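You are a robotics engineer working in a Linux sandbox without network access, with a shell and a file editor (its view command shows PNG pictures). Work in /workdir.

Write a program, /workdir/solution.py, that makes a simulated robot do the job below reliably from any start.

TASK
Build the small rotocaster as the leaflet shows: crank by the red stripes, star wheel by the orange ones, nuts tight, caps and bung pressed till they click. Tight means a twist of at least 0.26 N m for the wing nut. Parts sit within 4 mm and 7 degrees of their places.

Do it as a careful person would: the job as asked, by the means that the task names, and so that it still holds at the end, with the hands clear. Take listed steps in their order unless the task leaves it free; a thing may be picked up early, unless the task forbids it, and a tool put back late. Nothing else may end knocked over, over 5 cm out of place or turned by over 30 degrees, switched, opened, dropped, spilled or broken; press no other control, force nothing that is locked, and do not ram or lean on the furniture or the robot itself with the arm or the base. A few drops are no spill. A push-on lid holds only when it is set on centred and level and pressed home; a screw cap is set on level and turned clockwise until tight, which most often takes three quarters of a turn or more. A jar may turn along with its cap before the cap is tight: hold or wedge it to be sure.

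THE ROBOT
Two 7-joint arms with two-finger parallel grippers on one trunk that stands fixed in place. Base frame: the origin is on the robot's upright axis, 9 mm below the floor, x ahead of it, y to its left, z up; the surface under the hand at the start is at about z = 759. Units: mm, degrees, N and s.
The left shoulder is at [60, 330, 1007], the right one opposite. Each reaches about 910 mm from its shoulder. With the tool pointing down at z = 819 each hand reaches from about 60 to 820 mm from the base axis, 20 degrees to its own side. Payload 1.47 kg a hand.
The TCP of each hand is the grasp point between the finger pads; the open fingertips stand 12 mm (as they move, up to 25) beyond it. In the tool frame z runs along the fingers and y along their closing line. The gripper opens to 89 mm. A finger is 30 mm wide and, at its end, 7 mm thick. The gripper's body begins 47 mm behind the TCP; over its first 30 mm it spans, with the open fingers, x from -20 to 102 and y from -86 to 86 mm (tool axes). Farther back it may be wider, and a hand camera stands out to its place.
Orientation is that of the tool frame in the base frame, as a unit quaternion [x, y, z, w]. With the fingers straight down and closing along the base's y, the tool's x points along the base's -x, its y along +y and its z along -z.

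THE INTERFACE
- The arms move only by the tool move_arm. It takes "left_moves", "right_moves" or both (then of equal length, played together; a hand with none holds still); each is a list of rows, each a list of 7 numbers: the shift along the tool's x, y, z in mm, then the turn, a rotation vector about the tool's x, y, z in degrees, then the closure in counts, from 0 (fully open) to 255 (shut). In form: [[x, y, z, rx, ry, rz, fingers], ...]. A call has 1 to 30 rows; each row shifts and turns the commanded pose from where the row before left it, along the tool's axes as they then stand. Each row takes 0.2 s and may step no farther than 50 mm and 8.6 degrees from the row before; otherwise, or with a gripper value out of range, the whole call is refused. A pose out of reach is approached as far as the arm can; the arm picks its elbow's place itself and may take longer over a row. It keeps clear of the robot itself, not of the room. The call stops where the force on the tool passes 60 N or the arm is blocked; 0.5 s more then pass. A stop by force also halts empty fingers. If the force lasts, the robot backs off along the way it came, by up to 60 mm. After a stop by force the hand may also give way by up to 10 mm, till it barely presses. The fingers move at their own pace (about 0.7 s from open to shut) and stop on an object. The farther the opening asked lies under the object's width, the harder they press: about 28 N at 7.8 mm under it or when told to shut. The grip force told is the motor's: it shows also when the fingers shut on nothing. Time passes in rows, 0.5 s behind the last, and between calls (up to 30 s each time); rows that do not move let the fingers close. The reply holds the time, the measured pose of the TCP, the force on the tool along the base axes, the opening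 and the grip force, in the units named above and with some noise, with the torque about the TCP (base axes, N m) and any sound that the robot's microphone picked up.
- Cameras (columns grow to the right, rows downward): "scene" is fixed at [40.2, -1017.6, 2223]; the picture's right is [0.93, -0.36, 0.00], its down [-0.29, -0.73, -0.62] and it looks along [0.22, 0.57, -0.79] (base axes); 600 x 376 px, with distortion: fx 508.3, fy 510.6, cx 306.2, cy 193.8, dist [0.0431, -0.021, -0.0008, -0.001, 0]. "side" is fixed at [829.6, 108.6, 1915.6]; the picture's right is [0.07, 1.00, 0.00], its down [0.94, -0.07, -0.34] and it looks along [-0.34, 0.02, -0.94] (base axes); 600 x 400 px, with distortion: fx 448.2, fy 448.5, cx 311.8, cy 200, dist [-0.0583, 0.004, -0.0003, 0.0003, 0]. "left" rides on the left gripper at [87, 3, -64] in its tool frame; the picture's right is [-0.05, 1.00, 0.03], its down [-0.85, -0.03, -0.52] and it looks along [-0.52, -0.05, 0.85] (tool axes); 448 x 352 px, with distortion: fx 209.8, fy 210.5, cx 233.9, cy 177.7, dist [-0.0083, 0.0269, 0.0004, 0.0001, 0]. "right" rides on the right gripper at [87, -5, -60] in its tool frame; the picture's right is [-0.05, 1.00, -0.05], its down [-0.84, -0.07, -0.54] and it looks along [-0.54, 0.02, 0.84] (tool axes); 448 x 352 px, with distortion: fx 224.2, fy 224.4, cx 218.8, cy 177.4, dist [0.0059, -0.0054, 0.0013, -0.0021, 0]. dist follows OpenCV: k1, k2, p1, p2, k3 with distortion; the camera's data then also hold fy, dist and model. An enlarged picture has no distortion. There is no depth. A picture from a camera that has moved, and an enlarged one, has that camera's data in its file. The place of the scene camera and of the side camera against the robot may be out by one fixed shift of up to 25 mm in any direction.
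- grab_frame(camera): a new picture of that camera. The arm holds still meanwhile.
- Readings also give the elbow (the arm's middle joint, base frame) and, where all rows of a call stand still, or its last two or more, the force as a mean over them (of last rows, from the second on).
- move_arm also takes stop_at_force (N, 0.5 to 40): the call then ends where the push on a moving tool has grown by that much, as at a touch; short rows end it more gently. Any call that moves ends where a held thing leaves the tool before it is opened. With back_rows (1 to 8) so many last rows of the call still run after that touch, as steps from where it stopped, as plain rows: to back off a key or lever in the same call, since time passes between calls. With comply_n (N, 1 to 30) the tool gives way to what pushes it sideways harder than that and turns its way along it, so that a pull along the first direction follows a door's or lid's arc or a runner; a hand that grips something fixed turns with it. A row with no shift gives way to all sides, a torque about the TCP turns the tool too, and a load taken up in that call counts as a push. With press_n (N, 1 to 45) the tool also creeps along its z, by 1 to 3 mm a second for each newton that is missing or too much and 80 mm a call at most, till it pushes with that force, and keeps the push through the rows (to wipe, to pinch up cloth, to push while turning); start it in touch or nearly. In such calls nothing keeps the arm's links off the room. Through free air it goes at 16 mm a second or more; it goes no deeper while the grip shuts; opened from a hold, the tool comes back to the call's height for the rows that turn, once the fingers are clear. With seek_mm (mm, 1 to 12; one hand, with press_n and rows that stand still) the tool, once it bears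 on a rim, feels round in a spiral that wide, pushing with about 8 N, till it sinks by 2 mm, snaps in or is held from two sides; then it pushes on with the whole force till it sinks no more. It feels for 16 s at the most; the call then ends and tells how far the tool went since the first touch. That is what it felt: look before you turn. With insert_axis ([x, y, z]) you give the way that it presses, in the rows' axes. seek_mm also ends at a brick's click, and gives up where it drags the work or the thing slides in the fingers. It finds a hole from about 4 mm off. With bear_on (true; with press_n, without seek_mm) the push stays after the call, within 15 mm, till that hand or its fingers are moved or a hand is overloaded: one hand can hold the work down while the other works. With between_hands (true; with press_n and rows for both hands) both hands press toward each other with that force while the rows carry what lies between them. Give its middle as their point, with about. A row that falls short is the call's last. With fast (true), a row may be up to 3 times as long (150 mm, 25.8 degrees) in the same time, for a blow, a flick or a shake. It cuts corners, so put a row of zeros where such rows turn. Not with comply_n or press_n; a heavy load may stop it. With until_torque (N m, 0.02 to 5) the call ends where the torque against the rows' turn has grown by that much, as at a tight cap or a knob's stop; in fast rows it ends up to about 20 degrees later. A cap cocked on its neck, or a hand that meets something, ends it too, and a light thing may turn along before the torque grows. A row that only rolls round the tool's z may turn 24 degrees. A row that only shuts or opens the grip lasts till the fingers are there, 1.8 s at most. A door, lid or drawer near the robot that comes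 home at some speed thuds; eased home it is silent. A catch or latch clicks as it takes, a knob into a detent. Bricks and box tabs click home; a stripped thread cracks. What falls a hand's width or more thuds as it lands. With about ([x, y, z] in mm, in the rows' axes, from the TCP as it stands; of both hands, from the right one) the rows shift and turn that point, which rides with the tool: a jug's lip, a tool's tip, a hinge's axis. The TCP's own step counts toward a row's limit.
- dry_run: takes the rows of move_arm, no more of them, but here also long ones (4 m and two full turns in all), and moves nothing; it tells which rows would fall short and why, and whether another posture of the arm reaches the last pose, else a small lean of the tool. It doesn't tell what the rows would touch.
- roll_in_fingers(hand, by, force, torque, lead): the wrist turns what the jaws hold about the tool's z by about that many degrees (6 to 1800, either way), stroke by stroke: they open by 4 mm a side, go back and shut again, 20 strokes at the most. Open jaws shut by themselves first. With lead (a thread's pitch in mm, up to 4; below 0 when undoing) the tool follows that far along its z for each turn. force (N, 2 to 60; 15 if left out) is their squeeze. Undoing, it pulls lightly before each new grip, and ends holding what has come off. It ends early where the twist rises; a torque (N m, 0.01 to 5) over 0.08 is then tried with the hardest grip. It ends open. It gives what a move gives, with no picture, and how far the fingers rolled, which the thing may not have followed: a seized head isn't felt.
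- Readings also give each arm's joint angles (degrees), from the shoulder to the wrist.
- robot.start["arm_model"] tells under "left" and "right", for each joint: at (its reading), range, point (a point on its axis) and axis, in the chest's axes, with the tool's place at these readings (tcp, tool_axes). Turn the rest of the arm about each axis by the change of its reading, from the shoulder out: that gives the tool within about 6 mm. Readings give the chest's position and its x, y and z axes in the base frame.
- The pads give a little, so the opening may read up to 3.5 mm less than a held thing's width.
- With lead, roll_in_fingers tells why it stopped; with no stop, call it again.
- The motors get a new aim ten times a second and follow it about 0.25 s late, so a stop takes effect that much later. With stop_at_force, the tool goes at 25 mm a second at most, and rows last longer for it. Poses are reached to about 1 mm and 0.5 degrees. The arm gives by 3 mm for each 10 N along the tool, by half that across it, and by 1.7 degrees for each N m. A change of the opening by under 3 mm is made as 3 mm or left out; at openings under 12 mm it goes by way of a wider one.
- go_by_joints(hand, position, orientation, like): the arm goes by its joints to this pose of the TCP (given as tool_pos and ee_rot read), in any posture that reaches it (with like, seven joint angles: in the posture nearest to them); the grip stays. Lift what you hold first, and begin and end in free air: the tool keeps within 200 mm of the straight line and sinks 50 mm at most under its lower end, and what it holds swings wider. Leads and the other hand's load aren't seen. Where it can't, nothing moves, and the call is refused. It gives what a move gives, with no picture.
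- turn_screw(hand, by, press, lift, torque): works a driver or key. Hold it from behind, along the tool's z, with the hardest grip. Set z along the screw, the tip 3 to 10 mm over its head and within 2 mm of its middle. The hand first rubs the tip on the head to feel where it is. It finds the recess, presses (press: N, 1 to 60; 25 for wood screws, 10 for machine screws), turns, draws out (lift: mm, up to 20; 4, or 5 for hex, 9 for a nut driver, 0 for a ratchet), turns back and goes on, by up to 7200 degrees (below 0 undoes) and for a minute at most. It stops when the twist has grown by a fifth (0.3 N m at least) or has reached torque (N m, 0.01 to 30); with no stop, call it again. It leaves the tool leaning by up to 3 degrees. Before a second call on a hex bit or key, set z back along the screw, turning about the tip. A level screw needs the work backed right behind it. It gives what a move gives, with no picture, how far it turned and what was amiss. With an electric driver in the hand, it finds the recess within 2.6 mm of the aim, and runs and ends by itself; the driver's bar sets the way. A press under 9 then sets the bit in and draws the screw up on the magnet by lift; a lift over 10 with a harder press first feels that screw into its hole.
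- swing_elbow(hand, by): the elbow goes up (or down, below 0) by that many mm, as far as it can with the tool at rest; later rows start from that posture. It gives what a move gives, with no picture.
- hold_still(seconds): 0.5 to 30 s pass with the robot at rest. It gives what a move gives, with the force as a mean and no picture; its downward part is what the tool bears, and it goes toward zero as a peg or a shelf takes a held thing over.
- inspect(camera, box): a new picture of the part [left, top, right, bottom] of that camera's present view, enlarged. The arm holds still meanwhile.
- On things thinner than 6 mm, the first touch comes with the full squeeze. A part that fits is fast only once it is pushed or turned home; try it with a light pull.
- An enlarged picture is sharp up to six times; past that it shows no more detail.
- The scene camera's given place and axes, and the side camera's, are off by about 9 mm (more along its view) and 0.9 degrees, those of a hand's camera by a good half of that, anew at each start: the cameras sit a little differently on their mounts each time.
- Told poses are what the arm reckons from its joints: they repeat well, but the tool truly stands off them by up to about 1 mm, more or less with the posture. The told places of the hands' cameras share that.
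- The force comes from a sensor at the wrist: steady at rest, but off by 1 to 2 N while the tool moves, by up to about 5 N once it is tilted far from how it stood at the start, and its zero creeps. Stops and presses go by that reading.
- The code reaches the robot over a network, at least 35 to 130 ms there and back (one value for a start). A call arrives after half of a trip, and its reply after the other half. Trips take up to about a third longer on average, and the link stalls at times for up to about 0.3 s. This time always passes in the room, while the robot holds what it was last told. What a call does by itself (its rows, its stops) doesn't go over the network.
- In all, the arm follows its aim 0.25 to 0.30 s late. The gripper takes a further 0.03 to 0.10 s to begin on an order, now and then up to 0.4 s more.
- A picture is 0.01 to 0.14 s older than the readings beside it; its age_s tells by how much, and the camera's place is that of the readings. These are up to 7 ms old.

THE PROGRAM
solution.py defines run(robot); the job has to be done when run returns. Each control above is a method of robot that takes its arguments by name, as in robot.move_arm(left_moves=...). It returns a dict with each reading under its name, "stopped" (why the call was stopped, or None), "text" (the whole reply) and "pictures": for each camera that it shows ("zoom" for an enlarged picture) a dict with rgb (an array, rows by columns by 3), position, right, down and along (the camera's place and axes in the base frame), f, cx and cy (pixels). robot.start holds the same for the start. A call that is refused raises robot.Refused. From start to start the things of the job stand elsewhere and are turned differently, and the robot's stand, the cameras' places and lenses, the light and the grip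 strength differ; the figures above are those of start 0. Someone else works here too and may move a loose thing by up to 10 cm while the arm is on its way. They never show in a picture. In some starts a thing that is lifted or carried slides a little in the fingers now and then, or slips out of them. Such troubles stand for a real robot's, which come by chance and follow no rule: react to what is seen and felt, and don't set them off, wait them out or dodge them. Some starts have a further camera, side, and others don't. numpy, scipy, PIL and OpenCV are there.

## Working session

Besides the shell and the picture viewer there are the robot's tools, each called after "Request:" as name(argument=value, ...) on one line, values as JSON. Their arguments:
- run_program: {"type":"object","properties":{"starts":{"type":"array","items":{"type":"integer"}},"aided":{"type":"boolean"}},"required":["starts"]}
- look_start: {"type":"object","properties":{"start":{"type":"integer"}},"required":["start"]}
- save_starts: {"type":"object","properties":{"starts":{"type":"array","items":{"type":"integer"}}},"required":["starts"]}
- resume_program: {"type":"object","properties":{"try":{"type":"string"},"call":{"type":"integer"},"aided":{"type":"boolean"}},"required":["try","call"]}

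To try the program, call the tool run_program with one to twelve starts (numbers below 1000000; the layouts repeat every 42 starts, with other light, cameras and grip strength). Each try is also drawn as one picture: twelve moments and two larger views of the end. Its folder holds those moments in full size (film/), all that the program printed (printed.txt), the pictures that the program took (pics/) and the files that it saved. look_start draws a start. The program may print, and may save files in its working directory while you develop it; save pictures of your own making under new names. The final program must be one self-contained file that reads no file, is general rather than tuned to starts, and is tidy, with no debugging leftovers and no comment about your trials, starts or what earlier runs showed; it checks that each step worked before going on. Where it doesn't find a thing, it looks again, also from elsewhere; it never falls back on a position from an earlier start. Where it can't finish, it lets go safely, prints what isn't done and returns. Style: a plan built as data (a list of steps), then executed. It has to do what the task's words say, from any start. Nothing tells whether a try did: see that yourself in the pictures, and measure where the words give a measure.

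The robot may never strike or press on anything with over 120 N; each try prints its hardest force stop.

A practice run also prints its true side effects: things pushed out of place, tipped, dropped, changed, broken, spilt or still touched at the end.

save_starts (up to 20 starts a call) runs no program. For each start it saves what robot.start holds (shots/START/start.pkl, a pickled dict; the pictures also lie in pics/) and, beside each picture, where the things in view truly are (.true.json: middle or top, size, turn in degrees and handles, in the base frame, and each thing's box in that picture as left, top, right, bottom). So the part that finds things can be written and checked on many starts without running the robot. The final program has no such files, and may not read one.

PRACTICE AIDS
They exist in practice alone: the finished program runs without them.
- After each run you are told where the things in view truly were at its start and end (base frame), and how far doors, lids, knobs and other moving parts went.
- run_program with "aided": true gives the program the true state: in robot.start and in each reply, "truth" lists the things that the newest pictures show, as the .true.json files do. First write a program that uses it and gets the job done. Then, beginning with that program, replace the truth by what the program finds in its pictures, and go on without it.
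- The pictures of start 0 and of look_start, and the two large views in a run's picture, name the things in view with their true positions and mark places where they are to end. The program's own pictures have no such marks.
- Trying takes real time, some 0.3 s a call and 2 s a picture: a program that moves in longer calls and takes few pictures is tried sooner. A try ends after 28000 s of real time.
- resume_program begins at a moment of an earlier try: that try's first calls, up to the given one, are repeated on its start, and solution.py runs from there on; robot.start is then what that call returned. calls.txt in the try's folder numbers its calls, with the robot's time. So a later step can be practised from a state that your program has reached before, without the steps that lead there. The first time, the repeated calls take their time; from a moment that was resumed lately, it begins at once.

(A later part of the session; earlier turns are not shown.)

View /tmp/s.png

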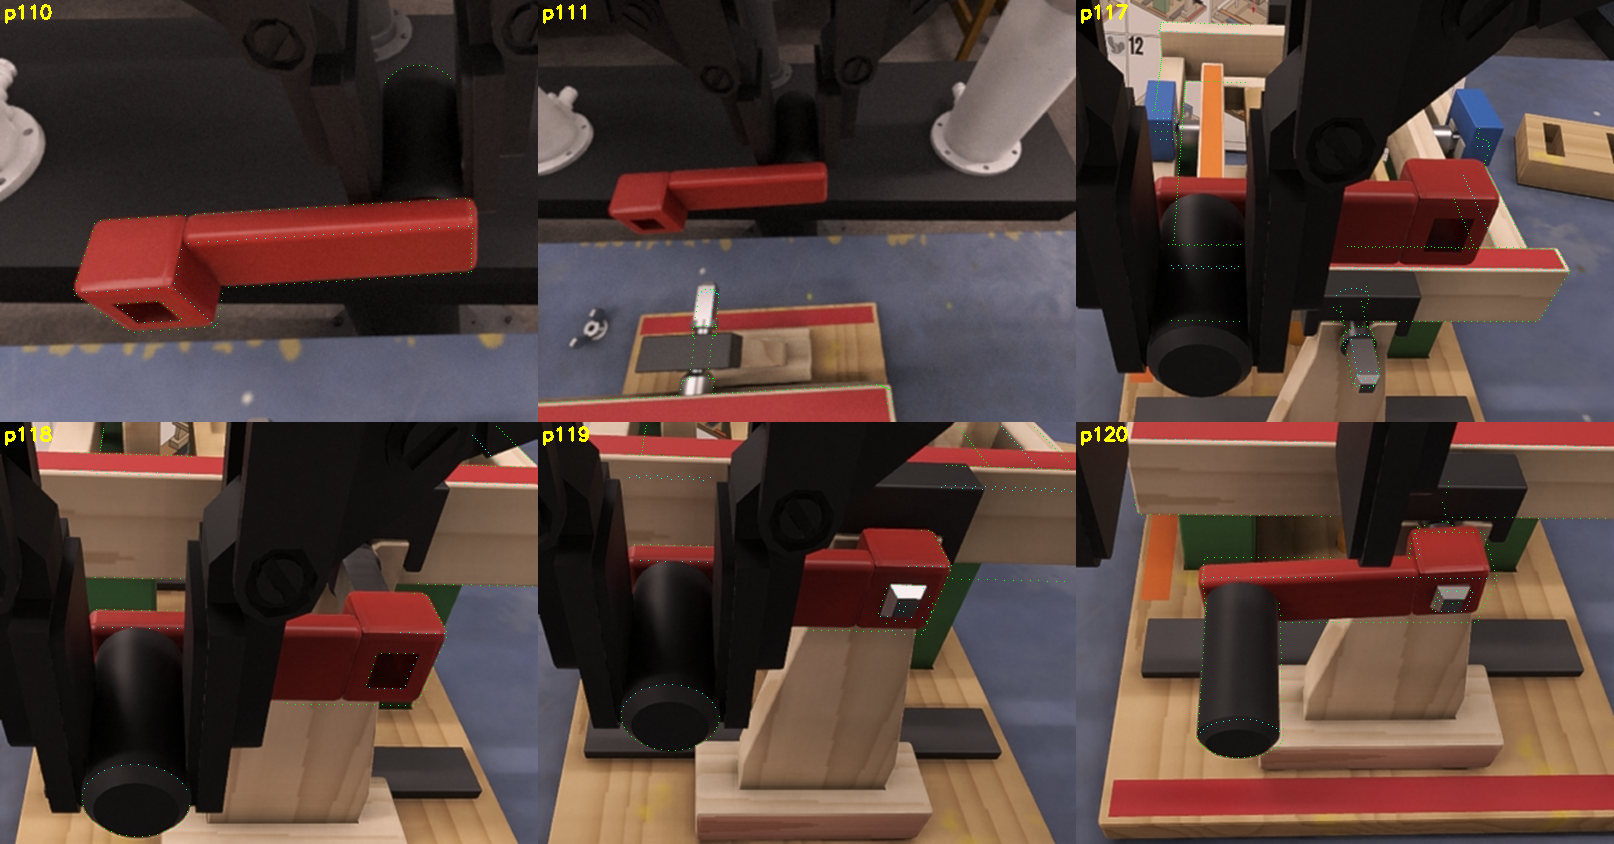

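```bash
cd /workdir; ls; wc -l src/*.py; cat src/cc_spotting.py
```

```text
dev
pics
runs
shots
solution.py
src
start0
   233 src/a_geometry.py
   101 src/b_parts.py
   199 src/c_vision.py
   204 src/cc_spotting.py
   302 src/d_arm.py
   170 src/e_bench.py
   304 src/f_survey.py
   195 src/g_planning.py
   247 src/h_handling.py
   183 src/hh_finishing.py
    98 src/i_plan.py
  2236 total
# ---------------------------------------------------------------------------
# Spotting things by their colours
# ---------------------------------------------------------------------------

# As logarithms of ratios to the blue table: redness, blueness, their spread, least and most brightness.
COLOURS = {
    "table": (0, 0, 0.045, -0.45, 0.2), "blue": (-0.27, 0.3, 0.13, -1.3, 0.4),
    "green": (-0.38, -0.54, 0.18, -1.2, 0.6), "red": (0.9, -0.2, 0.18, -1, 0.5),
    "orange": (0.62, -0.8, 0.17, -0.7, 0.7), "brown": (0.55, -0.53, 0.14, -1, 0.2),
    "ochre": (0.27, -0.8, 0.17, -0.8, 0.8), "yellow": (0.22, -1.1, 0.2, -0.8, 0.8),
    "wood": (0.24, -0.58, 0.15, -0.5, 0.8), "pale": (0.18, -0.32, 0.11, -0.3, 1.1),
    "white": (0.13, -0.2, 0.08, -0.1, 1.2), "paper": (0.17, -0.27, 0.14, -0.3, 1.2),
    "slate": (0.12, -0.19, 0.07, -0.6, 0.1), "black": (0.1, -0.14, 0.08, -2, -0.35),
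    "steel": (0.1, -0.13, 0.09, 0.25, 1.5)}
RIVALS = {"table": [], "orange": ["wood"], "brown": ["wood"]}


def tints(rgb):
    """Each pixel's redness, blueness and brightness against the table's."""
    logs = np.log(cv2.GaussianBlur(rgb, (0, 0), 0.7) + 8)
    tint = np.dstack([logs[..., 0] - logs[..., 1], logs[..., 2] - logs[..., 1], logs.mean(-1)])
    blueness = tint[..., 1] - tint[..., 0]
    table = (blueness > 0.1) & (blueness < 0.55) & (tint[..., 2] > 3.9)
    if table.mean() < 0.03:
        return tint - [-0.12, 0.15, np.median(tint[..., 2]) - 0.4]
    for _ in range(2):
        tint -= np.median(tint[table], axis=0)
        table = (np.abs(tint) < [0.06, 0.06, 0.5]).all(-1)
    coarse = cv2.resize(np.dstack([tint * table[..., None], table]), None, None, 0.125, 0.125, cv2.INTER_AREA)
    local = cv2.resize(cv2.GaussianBlur(coarse, (0, 0), 5), table.shape[::-1])
    return tint - local[..., :3] / (local[..., 3:] + 0.02)


class Palette(dict):
    """For each colour, how much every pixel of a view looks like it rather than like the table."""

    def __init__(self, view):
        self.tint, self.blank = tints(view.rgb), view.rgb.max(-1) == 0
        self.contrast = (np.array(np.gradient(np.sqrt(view.light), axis=(0, 1))) ** 2).sum((0, 3))
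        table = cv2.erode(np.uint8(cv2.blur(self["table"], (7, 7)) > 0.6), np.ones((13, 13)))
        if table.any():
            paint(table, np.argwhere(table)[:, ::-1], 1)
        self.over_table = cv2.dilate(table, np.ones((11, 11))) > 0

    def likeness(self, colour):
        red, blue, spread, dark, bright = COLOURS[colour]
        redness, blueness, brightness = self.tint.transpose(2, 0, 1)
        beyond = (brightness - np.clip(brightness, dark, bright)) / 0.12
        return np.exp(-(((redness - red) ** 2 + (blueness - blue) ** 2) / spread ** 2 + beyond ** 2) / 2)

    def __missing__(self, colour):
        own = self.likeness(colour)
        rivals = sum(self.likeness(other) for other in RIVALS.get(colour, ["table"]))
        self[colour] = (1.12 * own / (own + rivals + 0.12)).astype(np.float32)
        return self[colour]


def hull(pixels):
    return cv2.convexHull(np.rint(pixels * 8).astype(np.int32))


def paint(canvas, pixels, value):
    cv2.fillConvexPoly(canvas, hull(pixels), value, shift=3)


def covered(view, screens):
    """The pixels that show any of the screens."""
    canvas = np.zeros(view.size[::-1], np.uint8)
    for shape, T in screens:
        key = (shape, T.tobytes(), view.mount.tobytes())
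        if key not in view.outlines:
            pixels = np.clip(view.project(carry(T, shape.vertices)), -5000, 5000)
            ahead = (carry(T, shape.vertices) - view.eye) @ view.pose[:3, 2] > 0
            view.outlines[key] = [hull(pixels[span]) for span in shape.spans if ahead[span].any()]
        for outline in view.outlines[key]:
            cv2.fillConvexPoly(canvas, outline, 1, shift=3)
    return cv2.dilate(canvas, np.ones((5, 5))) > 0


def blind(view, screens):
    """The pixels in which nothing new can be seen."""
    return covered(view, [*view.screens, *screens]) | view.palette.blank


class Matcher:
    """Compares drawings of a shape with the colours of a view whose pixels are `grain` mm wide."""
    BORDER, UNSEEN = 100, 0.3

    def __init__(self, view, shape, hidden, grain):
        zoom = np.clip(3 * grain / np.sqrt(shape.radius), 0.1, 1)
        self.view, self.shape, self.zoom = view, shape, zoom
        self.colours = sorted({solid.colour for solid in shape.solids})
        maps = [view.palette[colour] for colour in self.colours]
        maps = [np.where(hidden, np.float32(self.UNSEEN), m) for m in maps + [np.max(maps, axis=0)]]
        self.maps = [np.pad(cv2.resize(m, None, None, zoom, zoom, cv2.INTER_AREA), self.BORDER,
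                            constant_values=self.UNSEEN) for m in maps]

    def best(self, T, reach):
        """How well the shape can be made to match by moving it up to `reach` pixels, and its pose then."""
        points = carry(T, self.shape.vertices)
        pixels = (np.clip(self.view.project(points), -5000, 5000) + 0.5) * self.zoom - 0.5 + self.BORDER
        reach = int(reach * self.zoom)
        low = np.maximum(pixels.min(0) - 3, reach).astype(int)
        high = np.minimum(pixels.max(0) + 5, np.array(self.maps[0].shape[::-1]) - reach).astype(int)
        if (high - low < 3).any():
            return 0.0, T
        labels = np.zeros((high - low)[::-1] * 3, np.uint8)
        corners = (pixels - low) * 3 + 1
        for i in np.argsort(np.maximum.reduceat(points[:, 2], [span.start for span in self.shape.spans])):
            paint(labels, corners[self.shape.spans[i]], self.colours.index(self.shape.solids[i].colour) + 1)
        labels = labels[1::3, 1::3]
        areas = [labels == i + 1 for i in range(len(self.colours))]
        weights = np.sqrt([area.sum() + 1e-6 for area in areas])
        areas.append((cv2.dilate(labels, np.ones((5, 5))) > 0) & (labels == 0))
        window = tuple(slice(a - reach, b + reach) for a, b in zip(low[::-1], high[::-1]))
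        scores = sum(cv2.matchTemplate(m[window], np.float32(area * weight / max(area.sum(), 1)), cv2.TM_CCORR)
                     for m, area, weight in zip(self.maps, areas, [*weights / weights.sum(), -0.6]))
        _, score, _, at = cv2.minMaxLoc(scores)
        middle = carry(T, self.shape.middle)
        moved = self.view.on_level(self.view.project(middle) + (np.array(at) - reach) / self.zoom, middle[2])
        return score, shifted(T, moved - middle)


def blobs(view, colour, hidden):
    """Yields the centre, half the extent and the area, in pixels, of each patch of a colour."""
    mask = (view.palette[colour] > 0.5) & view.palette.over_table & ~hidden
    joined = cv2.morphologyEx(mask.astype(np.uint8), cv2.MORPH_CLOSE, np.ones((3, 3)))
    _, _, stats, centres = cv2.connectedComponentsWithStats(joined)
    for i in np.argsort(-stats[1:, 4])[:6] + 1:
        yield centres[i], stats[i, 2:4].max() / 2, stats[i, 4]


def attitudes(up, symmetry, step):
    """The distinct ways, `step` degrees apart, in which a thing can lie with this axis up."""
    level = turn(X * 180) if up[2] < -0.99 else turn(unit(np.cross(up, Z)) * angle(up, Z))
    folds = sum(angle(R @ up, up) < 1 for R in symmetry)
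    return [turn(Z * yaw) @ level for yaw in np.arange(0, 360 / folds if folds < 12 else 1, step)]


def explained(view, shape, T, hidden):
    """The share of the contrast within the shape's outline that its own edges account for."""
    pixels = visible_edges(view, shape, T)[1]
    rows, columns = np.nonzero(covered(view, [(shape, T)]) & ~hidden)
    if not len(rows) or not len(pixels):
        return 0.0
    near = 1.5 + shape.spacing / 2 / view.grain(carry(T, shape.middle))
    distances = cKDTree(pixels).query(np.c_[columns, rows], distance_upper_bound=near)[0]
    contrast = view.palette.contrast[rows, columns]
    return contrast @ (distances < near) / (contrast.sum() + 1e-6)


def exposure(view, shape, T, screens):
    """From 0 to 1, how plainly the view would show the shape at T; and the screens that hide much of it."""
    points = carry(T, shape.skin[::len(shape.skin) // 60 + 1])
    pixels = view.project(points)
    shown = view.shows(pixels) & (sample(view.rgb, pixels).max(-1) > 0)
    if shown.mean() < 0.2:
        return 0.0, []
    screens = [*view.screens, *screens]
    free = [unhidden(points, view.eye, [screen]) for screen in screens]
    return np.all([shown, *free], axis=0).mean() ** 3, [screen for screen, f in zip(screens, free) if f.mean() < 0.7]


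def merit(shape, T, views, screens):
    """From 0 to 1, how well the views bear out that the shape stands at T."""
    total, weights = 0.0, 0.1
    for view in views:
        weight, in_front = exposure(view, shape, T, screens)
        if weight > 0.01:
            hidden = blind(view, in_front)
            colours = Matcher(view, shape, hidden, view.grain(carry(T, shape.middle))).best(T, 0)[0]
            edges = support(shape, T, [view], screens) * explained(view, shape, T, hidden)
            total, weights = total + weight * np.sqrt(max(colours, 0) * edges), weights + weight
    return total / weights


def spot(view, shape, kind, ups, levels, screens):
    """Yields (score, pose) for what may be this shape, lying at one of the levels with one of the axes up."""
    hidden = blind(view, screens)
    marks = np.vstack([solid.vertices for solid in shape.solids if solid.colour == kind.colour])
    mark, least_area = (marks.min(0) + marks.max(0)) / 2, np.prod(np.sort(np.ptp(marks, axis=0))[1:]) / 12
    for centre, extent, area in blobs(view, kind.colour, hidden):
        grain = view.grain(view.on_level(centre, levels[0]))
        if area * grain ** 2 < least_area:
            continue
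        matcher, trials = Matcher(view, shape, hidden, grain), []
        for floor, up in itertools.product(levels, ups):
            for R in attitudes(up, kind.symmetry, np.clip(800 / shape.radius, 6, 15)):
                height = floor - ((shape.vertices - mark) @ R[2]).min()
                T = pose(view.on_level(centre, height) - R @ mark, R)
                trials.append(matcher.best(T, min(extent, 60) + 0.3 * shape.radius / grain))
        least = max(0.2, max(score for score, _ in trials) - 0.15)
        yield from (trial for trial in trials if trial[0] > least)


def distinct(trials, shape, kind, most):
    """The poses of the best (score, pose) trials, leaving out near repeats and crowds at one place."""
    kept = []
    for _, T in sorted(trials, key=lambda trial: -trial[0]):
        near = [U for U in kept if np.linalg.norm(carry(T, shape.middle) - carry(U, shape.middle)) < shape.radius / 2]
        alike = any(np.trace(U[:3, :3].T @ T[:3, :3] @ R) > 2.8 for U in near for R in kind.symmetry)
        if len(kept) < most and len(near) < 4 and not alike:
            kept.append(T)
    return kept
```

```bash
cd /workdir; cat src/h_handling.py
```

```text
# ---------------------------------------------------------------------------
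# Taking, carrying and putting in
# ---------------------------------------------------------------------------

SEEN, CLEARLY_SEEN = 0.5, 0.7
OVERSHOOT = 8  # a part that goes this far beyond its place has missed it
LOOK_ALIKES = {"lower mould": "upper mould"}
# Where a part is tried, one after the other: mm along the line of sight and across it.
PECKS = [(0, 0), (0, 0), (1, 0), (-1, 0), (0, 0.9), (0, -0.9), (2, 0), (-2, 0), (1, 1), (-1, -1), (1, -1), (-1, 1)]


def sight(bench, arm, thing, spread, slack):
    """Fits a thing to a fresh close picture; returns its pose and how well the picture bears that out."""
    view = arm.look(np.vstack([thing.corners + offset for offset in slack * np.array([X, -X, Y, -Y])]), 1.1)
    screens = bench.screens(thing)
    T = fit(thing.shape, thing.pose, [view], spread, screens, slack)
    score = support(thing.shape, T, [view], screens)
    for twin in bench.named(LOOK_ALIKES.get(thing.name)) if not thing.host else ():
        if support(twin.shape, T, [view], screens) > max(score, SEEN):
            T, twin.pose = twin.pose, T
            return T, CLEARLY_SEEN
    return T, max(score, 1.35 * merit(thing.shape, T, [view], screens))


def fit_in_hand(bench, arm, view, starts=()):
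    """Finds how the load sits between the pads; False if it can't be made out.

    Where it no longer sits as it did, the starts, each a (slide down, swing) pair, are tried as well.
    """
    thing, tool, screens = arm.load, view.carrier, bench.screens(arm.load)
    pads = tool @ pose(Z * (tip_reach(arm.gap) - 6))
    within = inverse(pads) @ tool @ arm.hold
    plain, in_front = exposure(view, thing.shape, pads @ within, screens)
    hidden = blind(view, in_front)

    def trial(slide, swing, spread, slack):
        T = nudged(pads, [0, 0, -slide, *tool[:3, 1] * swing]) @ within
        T = fit(thing.shape, T, [view], spread, screens, slack, tool[:3, :3], pads[:3, 3])
        moved, borne = twist_between(pads, T @ inverse(within)), support(thing.shape, T, [view], screens)
        oddness = (0.03 * (max(moved[2], 0) + np.log1p(np.linalg.norm(moved[:3]))) + 0.003 * np.linalg.norm(moved[3:])
                   + 0.004 * slack + 0.3 * max(plain - exposure(view, thing.shape, T, screens)[0], 0))
        return (borne ** 0.5 * explained(view, thing.shape, T, hidden) - oddness if borne > SEEN else -1), T

    trials = [trial(0, 0, [0.8, 0.5, 0.4, 0.2, 0.5, 0.2], 2)]
    for slide, swing in starts:
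        if max(score for score, _ in trials) < (0.85 if slide < 10 and not swing else 0.7):
            trials.append(trial(slide, swing, [0.9 + slide / 8, 0.5, 2.5, 0.4, 4.5, 0.4], 6.5))
    score, T = max(trials, key=lambda entry: entry[0])
    if score > 0:
        thing.pose, arm.hold = T, inverse(tool) @ T
    return score > 0


def check_hold(bench, arm):
    corners = carry(arm.tool @ arm.hold, arm.load.shape.vertices)
    view = arm.look(np.vstack([corners, corners - 15 * Z]), 1.3)
    return fit_in_hand(bench, arm, view, itertools.product(range(0, 45, 5), (0, -12, 12, -25, 25)))


def opening(bench, T, width):
    """The widest useful gap with which the hand has room on its way down to T."""
    obstacles = bench.obstacles()
    gaps = [min(width + extra, FULL_GAP) for extra in (20, 14, 9, 6)]
    return max(gaps, key=lambda gap: min(obstacles.clearance(shifted(T, Z * up), gap) for up in (0, 15, 35)) + 0.01 * gap)


def withdraw(bench, arm):
    arm.move(shifted(arm.aim, Z * 20), stride=8)
    arm.move(arm.within_reach(shifted(arm.aim, Z * 20)), bench.over(arm, arm.aim, 35))


def take(bench, thing, transfer):
    """Picks a thing up; False if it turns out to lie so that the transfer must be planned anew."""
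    arm, grasp = transfer.arm, transfer.start @ inverse(transfer.hold)
    arm.set_gap(transfer.width + 30)
    bench.travel(arm, bench.over(arm, grasp, 50))
    T, score = sight(bench, arm, thing, on_table(4), 7)
    if score < (SEEN if thing.examined else CLEARLY_SEEN):
        if score > 0.8 * SEEN and not thing.examined and examine(bench, thing) > CREDIBLE:
            return False
        thing.astray = True
        raise Trouble(f"the {thing.name} isn't where it was")
    moved = np.abs(carry(T, thing.shape.vertices) - thing.corners).max()
    grasp, thing.pose = T @ inverse(thing.pose) @ grasp, T
    if moved > 6 or bench.obstacles(thing).clearance(grasp, min(transfer.width + 6, FULL_GAP)) < 0.3:
        return False
    arm.set_gap(opening(bench, grasp, transfer.width))
    fingertips = carry(grasp, box_corners(hand_boxes(transfer.width)[:2]))[:, 2].min()
    arm.settle(shifted(grasp, Z * (thing.corners[:, 2].max() + 8 - fingertips)), Z * 20, -Z)
    if arm.advance(-Z, arm.aim[2, 3] - grasp[2, 3], 5, 3):
        if arm.tool[2, 3] - grasp[2, 3] > 2.5:
            raise Trouble(f"the fingers met something on their way round the {thing.name}")
        arm.move(shifted(arm.aim, Z * (1 + tip_reach(transfer.width) - tip_reach(arm.gap))))
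    arm.grip(0)
    if not max(transfer.width - 4.5, 1.5) < arm.gap < transfer.width + 2:
        arm.grip(opening(bench, arm.tool, max(arm.gap, transfer.width)))
        raise Trouble(f"the fingers missed the {thing.name}")
    arm.hold = shifted(transfer.hold, carry(inverse(arm.tool), grasp[:3, 3]) * [1, 0, 1])
    arm.load, arm.held_gap = thing, arm.gap
    arm.move(shifted(arm.aim, Z * 30), stride=10)
    return True


def let_go(bench, arm):
    thing, arm.load = arm.load, None
    thing.pose, thing.examined = arm.tool @ arm.hold, False
    arm.grip(opening(bench, arm.tool, arm.gap + 1))
    withdraw(bench, arm)


def set_down(bench, arm, T):
    """Sets the load down on the table, in the pose T or below it."""
    thing = arm.load
    bench.travel(arm, bench.over(arm, T @ inverse(arm.hold), 25, SLIDE))
    sure = check_hold(bench, arm)
    poised = shifted(T @ inverse(arm.hold), Z * 6)
    arm.move(bench.over(arm, poised, 15))
    arm.advance(-Z, arm.aim[2, 3] - poised[2, 3], 3)
    arm.advance(-Z, HOP + 12, 2.5, 1.2)
    let_go(bench, arm)
    thing.pose = shifted(T, (thing.pose - T)[:3, 3] * [1, 1, 0])
    thing.pose[2, 3] += bench.table - thing.corners[:, 2].min()
    thing.astray = not sure


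def put_aside(bench, arm):
    """Sets the load down at a free spot, however it sits in the hand."""
    thing, kind, seat = arm.load, KINDS[arm.load.name], inverse(arm.hold)
    planner, spots = Planner(bench, thing), free_spots(bench, thing)
    for hop, up in itertools.product((HOP, 3 * HOP), kind.ups + kind.odd_ups):
        poses = [shifted(U, Z * hop) for T in lying(thing, spots, up) for U in alike(thing, T)]
        cost, T = planner.best_end(arm, np.reshape(poses, (-1, 4, 4)), seat, seat, arm.gap, 0 * Z, MOST_COST)
        if cost < np.inf:
            return set_down(bench, arm, T)
    raise Trouble(f"there is no room to set the {thing.name} down")


def arrival_for(bench, step):
    back = bench.placed[step.host].pose[:3, :3] @ step.way * [-1, -1, 0] * (step.depth + 8) * (step.way[2] == 0)
    return Arrival(back, step.part == "wing nut")


def fetch(bench, step):
    """Gets the step's part into a hand, gripped so that it can be put in; returns that transfer."""
    for _ in range(8):
        goal, route, thing = bench.placed[step.host].pose @ bench.sized(step.at), [], None
        planners = [Planner(bench, part) for part in bench.named(step.part) if not part.host]
        for legs, good_enough in ((1, 0), (2, 30), (3, 1000)):
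            for planner in planners if route_cost(route) > good_enough else ():
                better = planner.route([goal], arrival_for(bench, step), legs, route_cost(route))
                route, thing = (better, planner.thing) if better else (route, thing)
        if not route:
            for planner in planners:
                planner.thing.astray = True
            raise Trouble(f"no {step.part} lies so that it can be taken")
        if take(bench, thing, route[0]):
            if len(route) == 1:
                return route[0]
            set_down(bench, route[0].arm, route[0].goal)
    raise Trouble(f"no good grip on the {step.part} was found")


def find_host(bench, arm, host):
    T, score = sight(bench, arm, host, on_table(3, 1), 8)
    if score < 0.8 * SEEN:
        bench.doubted = True
        raise Trouble(f"the {host.name} isn't where it was")
    bench.shift(host, T)


def host_in(bench, view, host, place):
    """The host's pose as the view shows it, truest near this place within it."""
    tilt = np.clip(12 / host.shape.radius, 0.05, 0.3)
    return fit(host.shape, host.pose, [view], [1, 1, 0.5, tilt, tilt, 0.3], bench.screens(host), 3,
               pivot=(host.pose @ place)[:3, 3])


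def line_up(bench, arm, step, place, starts):
    """Looks at the load and its host together; returns the tool pose that puts the one in its place."""
    host, skin = bench.placed[step.host], arm.load.shape.skin
    ahead = carry(place, skin) @ step.way
    leading = skin[ahead > ahead.max() - 28]
    mouth = carry(host.pose @ shifted(place, -step.way * step.depth), leading)
    around = mouth.mean(0) + 25 * np.vstack([np.eye(3), -np.eye(3)])
    view = arm.look(np.vstack([carry(arm.tool @ arm.hold, leading), mouth, around]), 1.5)
    if not fit_in_hand(bench, arm, view, starts) and starts:
        raise Trouble(f"the {arm.load.name} has shifted in the fingers")
    return host_in(bench, view, host, place) @ place @ inverse(arm.hold)


def feel_in(arm, home, way, force):
    """Eases the load along `way` toward the tool pose `home`; returns how far short of that it ends."""
    def short():
        return (home - arm.tool)[:3, 3] @ way

    before = np.inf
    for _ in range(8):
        touched = arm.advance(way, max(short(), -1) + 3, 3, 1.5)
        before = min(before, short())
        if touched or way[2] > -0.5:
            arm.press(way, force)
            if before - short() < 0.6 or short() < 0.5:
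                break
        elif short() < -OVERSHOOT:
            break
        arm.ease(way)
    return short()


def insert(bench, step, transfer):
    """Brings the load into its place, and keeps hold of it."""
    arm, host, thing = transfer.arm, bench.placed[step.host], transfer.arm.load
    place, depth, finish = inverse(host.pose) @ transfer.goal, step.depth * bench.scale, FINISHES[step.finish]

    def poised():
        return host.pose @ shifted(place, -step.way * (depth + 5)) @ inverse(arm.hold)

    bench.travel(arm, bench.over(arm, poised(), 25, SLIDE))
    if not check_hold(bench, arm):
        raise Trouble(f"the {thing.name} can't be made out in the hand")
    find_host(bench, arm, host)
    way, home = host.pose[:3, :3] @ step.way, host.pose @ place @ inverse(arm.hold)
    if arm.posture(poised()) is None or bench.obstacles(thing).clearance(shifted(home, Z), arm.gap) < 0.1:
        raise Trouble(f"the {thing.name} has shifted too far in the fingers")
    arm.move(bench.over(arm, poised(), 15))
    arm.move(shifted(poised(), Z * (arm.aim - poised())[2, 3]))
    if arm.advance(-Z, (arm.aim - poised())[2, 3], 4):
        raise Trouble(f"the {thing.name} met something on its way down")
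    arm.heard = ""
    arm.tare()
    for along, across in PECKS:
        home = line_up(bench, arm, step, place, [(0, 0), (5, 0)])
        aside = unit(np.cross(way, thing.middle - (arm.tool @ arm.mount)[:3, 3]))
        home = shifted(home, along * np.cross(aside, way) + across * aside)
        arm.settle(shifted(home, -way * (depth + 3)), arm.hold[:3, 3], way)
        short = feel_in(arm, home, way, finish.nudge)
        if short < -OVERSHOOT:
            break
        arm.ease(way)
        if short < finish.proud:
            miss = twist_between(line_up(bench, arm, step, place, []) @ arm.hold, thing.pose)
            if -miss[:3] @ way < finish.proud + 1.5:
                thing.host, thing.place, bench.placed[step.label] = host, place, thing
                return
        arm.move(shifted(arm.aim, -way * (depth + 5 - min(short, depth))), stride=4)
    bench.doubted = True
    raise Trouble(f"the {thing.name} won't go in")
```

```bash
cd /workdir; cat src/hh_finishing.py src/i_plan.py
```

```text
# ---------------------------------------------------------------------------
# Making parts fast, and checking them
# ---------------------------------------------------------------------------

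TIGHT = 0.26  # N m
PITCH, STUD_END = 1.0, 9  # the studs' thread, and how far they stand over the batten
JUST_CLEAR = 1.2  # how far over the batten a nut is run down to
WINGS_FREE = 50  # the opening at which the fingers pass round a nut's wings


def offset_from_place(thing, host_pose):
    """How a thing is shifted and turned off its place, in the host's axes; a round one's place turns with it."""
    within = inverse(host_pose) @ thing.pose
    if thing.name in ("wing nut", "bung", "peg"):
        thing.place = pose(thing.place[:3, 3], turn(Z * heading(within[:3, 0])))
    return min((twist_between(thing.place, T) for T in alike(thing, within)), key=np.linalg.norm)


def check(bench, step, proud=0):
    """Looks whether the part sits in its place, or at most `proud` mm short of it, and notes where it is."""
    thing, host = bench.placed[step.label], bench.placed[step.host]

    def measure(host_pose):
        shift, tilt = offset_from_place(thing, host_pose).reshape(2, 3)
        excused = step.way * np.clip(shift @ step.way, -proud, 0)
        return excused, shift - excused, np.linalg.norm(tilt)

    view, screens = bench.active.look(thing.corners, 1.8), bench.screens(thing)
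    spread = np.repeat([1.5, min(80 / thing.shape.radius, 2)], 3)
    excused = measure(host.pose)[0]
    starts = host.pose @ shifted(thing.place, excused), thing.pose
    fits = [fit(thing.shape, T, [view], spread, screens, 5) for T in starts]
    borne = [support(thing.shape, T, [view], screens) for T in fits]
    thing.pose = fits[int(borne[1] > borne[0] + 0.15)]
    excused, shift, tilt = measure(host_in(bench, view, host, thing.place))
    if max(borne) < SEEN or np.linalg.norm(shift) > 4 or tilt > 5:
        seen = examine(bench, thing) > CREDIBLE
        excused, shift, tilt = measure(host.pose)
        if not seen or np.linalg.norm(shift) > 5 or tilt > 6.5:
            thing.host, thing.astray = None, not seen
            del bench.placed[step.label]
            raise Trouble(f"the {thing.name} doesn't sit in its place")
    play = np.array(step.play)
    thing.pose = host.pose @ shifted(thing.place, excused + np.clip(shift, -play, play))


def release(bench, step, proud=0):
    if bench.active.load:
        let_go(bench, bench.active)
        check(bench, step, proud)


def press_home(bench, step):
    """Presses on the part with the shut fingers till it clicks."""
    clicked = bench.active.load and "snap" in bench.active.heard
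    release(bench, step, 0 if clicked else FINISHES[step.finish].proud)
    if clicked:
        return
    thing = bench.placed[step.label]
    top, poses = carry(thing.pose, Z * thing.shape.vertices[:, 2].max()), []
    for yaw, lean, axis in itertools.product(range(0, 360, 90), (0, -10, 10, -20, 20), (X, Y)):
        R = tool_axes(heading(thing.pose[:3, 0]) + yaw) @ turn(axis * lean)
        tip = [*-np.sign(R[2, :2].round(2)) * (14, 6), tip_reach(0)]
        poses.append(pose(top - R @ tip, R))
    arm, T = easiest(bench, poses, 0, thing)
    arm.set_gap(0)
    bench.travel(arm, bench.over(arm, T, 20))
    arm.grip(0)
    arm.settle(shifted(T, Z * 8), Z * 20, -Z)
    arm.tare()
    arm.heard = ""
    arm.advance(-Z, 13, 4, 1.5)
    for force, rock in [(12, 0), (20, 0), (28, 0), (36, 0), (45, 0), (45, 1.5), (45, 3)]:
        if "snap" not in arm.heard:
            arm.press(-Z, force, [shifted(arm.yielded(-Z), rock * aside) for aside in (X, Y, -X, -Y, 0 * Z)])
    arm.ease(-Z)
    arm.move(shifted(arm.aim, Z * 15), stride=5)
    arm.set_gap(60)
    withdraw(bench, arm)
    check(bench, step)
    if "snap" not in arm.heard:
        bench.placed.pop(step.label).host = None
        raise Trouble(f"the {thing.name} didn't click")


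def nut_height(nut):
    """How far the nut stands above the batten."""
    return (nut.pose - nut.host.pose @ nut.place)[2, 3]


def at_wings(bench, nut, yaw):
    """The tool's pose for holding the nut's wings, turned about as the yaw says."""
    wings = heading(nut.pose[:3, 0])
    return pose(nut.pose[:3, 3] + Z * (13 * bench.scale + tip_reach(3)), tool_axes(yaw + wrap(2 * (wings - yaw)) / 2))


def shut_on_wings(arm, nut):
    arm.tare()
    arm.grip(0)
    if not 1.5 < arm.gap < 5.5:
        raise Trouble("the fingers missed the nut's wings")


def open_from_wings(arm):
    arm.move(arm.tool, stride=3)
    arm.grip(WINGS_FREE)


@contextlib.contextmanager
def holding_nut(bench, step):
    """Has a hand hold the step's nut on its stud, and let go of it afterward."""
    arm, nut = bench.active, bench.placed[step.label]
    if not arm.load:
        arm, T = easiest(bench, [at_wings(bench, nut, yaw) for yaw in (0, 180)], WINGS_FREE, nut)
        arm.set_gap(WINGS_FREE)
        bench.travel(arm, bench.over(arm, T, 35))
        find_host(bench, arm, nut.host)
        check(bench, step, STUD_END)
        T = at_wings(bench, nut, heading(T[:3, 0]))
        arm.settle(shifted(T, Z * 12), Z * 25, -Z)
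        if arm.advance(-Z, 12, 5):
            raise Trouble("the fingers met something on their way round the nut")
    try:
        if not arm.load:
            shut_on_wings(arm, nut)
        arm.load = None
        yield nut
    finally:
        open_from_wings(arm)
    withdraw(bench, arm)
    check(bench, step, STUD_END)


def twist(bench, nut, by, pace, **options):
    """Turns the nut clockwise, leaning on it lightly, stroke by stroke; True if that was stopped."""
    arm, sense = bench.active, np.sign(by)
    while by * sense > 2:
        room = arm.room_to_roll(sense)
        if room < min(abs(by), 15):
            open_from_wings(arm)
            T = at_wings(bench, nut, heading(arm.tool[:3, 0]))
            arm.move(*[shifted(T, Z) @ pose(R=turn(-Z * sense * back)) for back in (0, 90, 180)])
            arm.move(T @ pose(R=turn(Z * 180)))
            shut_on_wings(arm, nut)
            room += 180
        stroke, centre = min(abs(by), room, 28 * pace), nut.pose[:3, 3]
        turns = np.linspace(0, sense * stroke, int(np.ceil(stroke / pace)) + 1)[1:]
        stopped = arm.press(-Z, 4, [pose(centre, turn(-Z * a)) @ shifted(arm.aim, -centre) for a in turns], 2, **options)
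        sunk = sense * (room - arm.room_to_roll(sense)) * PITCH / 360
        nut.pose, by = pose(centre - Z * sunk, turn(Z * heading(arm.tool[:3, 0]))), by - turns[-1]
        if stopped:
            return True
    return False


def screw_down(bench, step, torque=-np.inf, back_off=0):
    """Runs the nut down till it is just clear of the batten, and then on till it resists with this torque."""
    with holding_nut(bench, step) as nut:
        arm, gently = bench.active, True
        for _ in range(3):
            if nut_height(nut) > JUST_CLEAR + 1:
                twist(bench, nut, 360 * (nut_height(nut) - JUST_CLEAR) / PITCH, 8, until_torque=0.25)
        if nut_height(nut) > JUST_CLEAR + 2.5:
            raise Trouble("the nut doesn't run down its stud")
        for count in itertools.count():
            if arm.twist >= torque:
                break
            if count > 90 or nut_height(nut) < -3:
                raise Trouble("the nut doesn't get tight")
            stopped = twist(bench, nut, 4.5, 1.2) if gently else twist(bench, nut, 36, 3, until_torque=0.15)
            gently = stopped or arm.twist > 0.08
        twist(bench, nut, -back_off, 8)


# How a part is made fast, how hard it is nudged into its place before, and how proud of that it may stand then.
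# One nut alone tips the batten: so the first is only run down, and the second backed off from its first touch,
# before they are tightened in turn.
Finish = collections.namedtuple("Finish", "action nudge proud")
FINISHES = {"set": Finish(release, 7, 2), "push": Finish(release, 7, 2.5),
            "click": Finish(press_home, 6, 3.8), "plug": Finish(press_home, 8, 8),
            "run down": Finish(screw_down, 4, 8),
            "touch down": Finish(functools.partial(screw_down, torque=0.45 * TIGHT, back_off=80), 4, 8),
            "tighten": Finish(functools.partial(screw_down, torque=1.5 * TIGHT), 4, 8)}
# ---------------------------------------------------------------------------
# The build, in the leaflet's order
# ---------------------------------------------------------------------------

# A part goes to the pose `at` within its host. It goes in along `way` (in the host's axes), and first
# meets the host `depth` mm short of its place. `finish` tells how it is made fast, and `play` how far
# it is free to shift in its place along the host's axes.
Step = collections.namedtuple("Step", "label part host at depth finish play way", defaults=("set", (0.5, 0.5, 0), -Z))
ACROSS = turn(Z * 90)
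ALONG_X, ALONG_Y, LOOSE = (3, 0.5, 0), (0.5, 3, 0), (1.5, 1.5, 0)
ATTEMPTS = 7


def make_plan(upright_cap, frame_cap):
    first_nut = Step("first wing nut", "wing nut", "inner frame", pose((50.2, 0, 59.6)), 9, "run down", LOOSE)
    second_nut = Step("second wing nut", "wing nut", "inner frame", pose((-50.2, 0, 59.6)), 9, "touch down", LOOSE)
    return [
        Step("peg", "peg", "board", pose((22, 0, 7)), 14),
        Step("orange-side rest", "rest", "board", pose((0, -68.1, 9)), 12),
        Step("plain-side rest", "rest", "board", pose((0, 68.1, 9)), 12),
        Step("red-side upright", "upright", "board", pose((130.1, 0, 9), ACROSS), 34),
        Step("plain-side upright", "upright", "board", pose((-130.1, 0, 9), ACROSS), 34),
        Step("outer frame", "outer frame", "board", pose((0, 0, 127.8)), 12, "set", ALONG_X),
        Step("inner frame", "inner frame", "outer frame", pose(), 12, "set", ALONG_Y),
        Step("red-side upright's cap", upright_cap, "red-side upright", pose((0, 0, 134.5)), 7.5, "click", ALONG_Y),
        Step("plain-side upright's cap", upright_cap, "plain-side upright", pose((0, 0, 134.5)), 7.5, "click", ALONG_Y),
        Step("orange-side frame cap", frame_cap, "outer frame", pose((0, -78.1, 14.8)), 8, "click", ALONG_Y),
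        Step("plain-side frame cap", frame_cap, "outer frame", pose((0, 78.1, 14.8)), 8, "click", ALONG_Y),
        Step("crank", "crank", "outer frame", pose((143, 0, 18)), 18, "push", ALONG_X, -X),
        Step("star wheel", "star wheel", "inner frame", pose((0, -98, 18)), 18, "push", ALONG_Y, Y),
        Step("lower mould", "lower mould", "inner frame", pose((0, 0, 6)), 8),
        Step("upper mould", "upper mould", "lower mould", pose((0, 0, 21.8)), 6),
        Step("batten", "batten", "inner frame", pose((0, 0, 49.6)), 19),
        first_nut,
        second_nut,
        first_nut._replace(finish="tighten"),
        second_nut._replace(finish="tighten"),
        first_nut._replace(finish="tighten"),
        Step("bung", "bung", "upper mould", pose((0, 0, 21.8)), 16, "plug"),
    ]


def recover(bench):
    """After trouble, brings the working hand into free air, empty."""
    arm = bench.active
    if arm:
        withdraw(bench, arm)
        if arm.load:
            put_aside(bench, arm)


def catch_up(bench, step):
    """Finds again whatever is no longer where it was."""
    if bench.doubted:
        find_build(bench)
        bench.doubted = False
    for thing in [thing for thing in bench.things if thing.astray]:
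        bench.things.remove(thing)
        search(bench, thing.name, near=thing.middle)
    if step.label not in bench.placed and all(part.host for part in bench.named(step.part)):
        search(bench, step.part)


def carry_out(bench, step):
    """Does one step, trying afresh after trouble; True if it is done."""
    for attempt in range(ATTEMPTS):
        try:
            if attempt:
                recover(bench)
            catch_up(bench, step)
            if step.label not in bench.placed:
                insert(bench, step, fetch(bench, step))
            FINISHES[step.finish].action(bench, step)
            return True
        except Trouble as trouble:
            print(f"{step.label}: {trouble}")
            bench.mishaps += [bench.active.tool] if bench.active else []
    return False


def run(robot):
    bench, undone = Bench(robot), None
    try:
        survey(bench)
        undone = make_plan(*read_leaflet(bench))
        while undone and carry_out(bench, undone[0]):
            del undone[0]
    except Trouble as trouble:
        print(trouble)
    for _ in range(3):
        with contextlib.suppress(Trouble):
            if bench.active:
                recover(bench)
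                bench.park(bench.active)
    if undone is None:
        print("Not done: nothing is built.")
    else:
        print("Not done: " + ", ".join(step.label for step in undone) if undone else "The rotocaster is built.")
```

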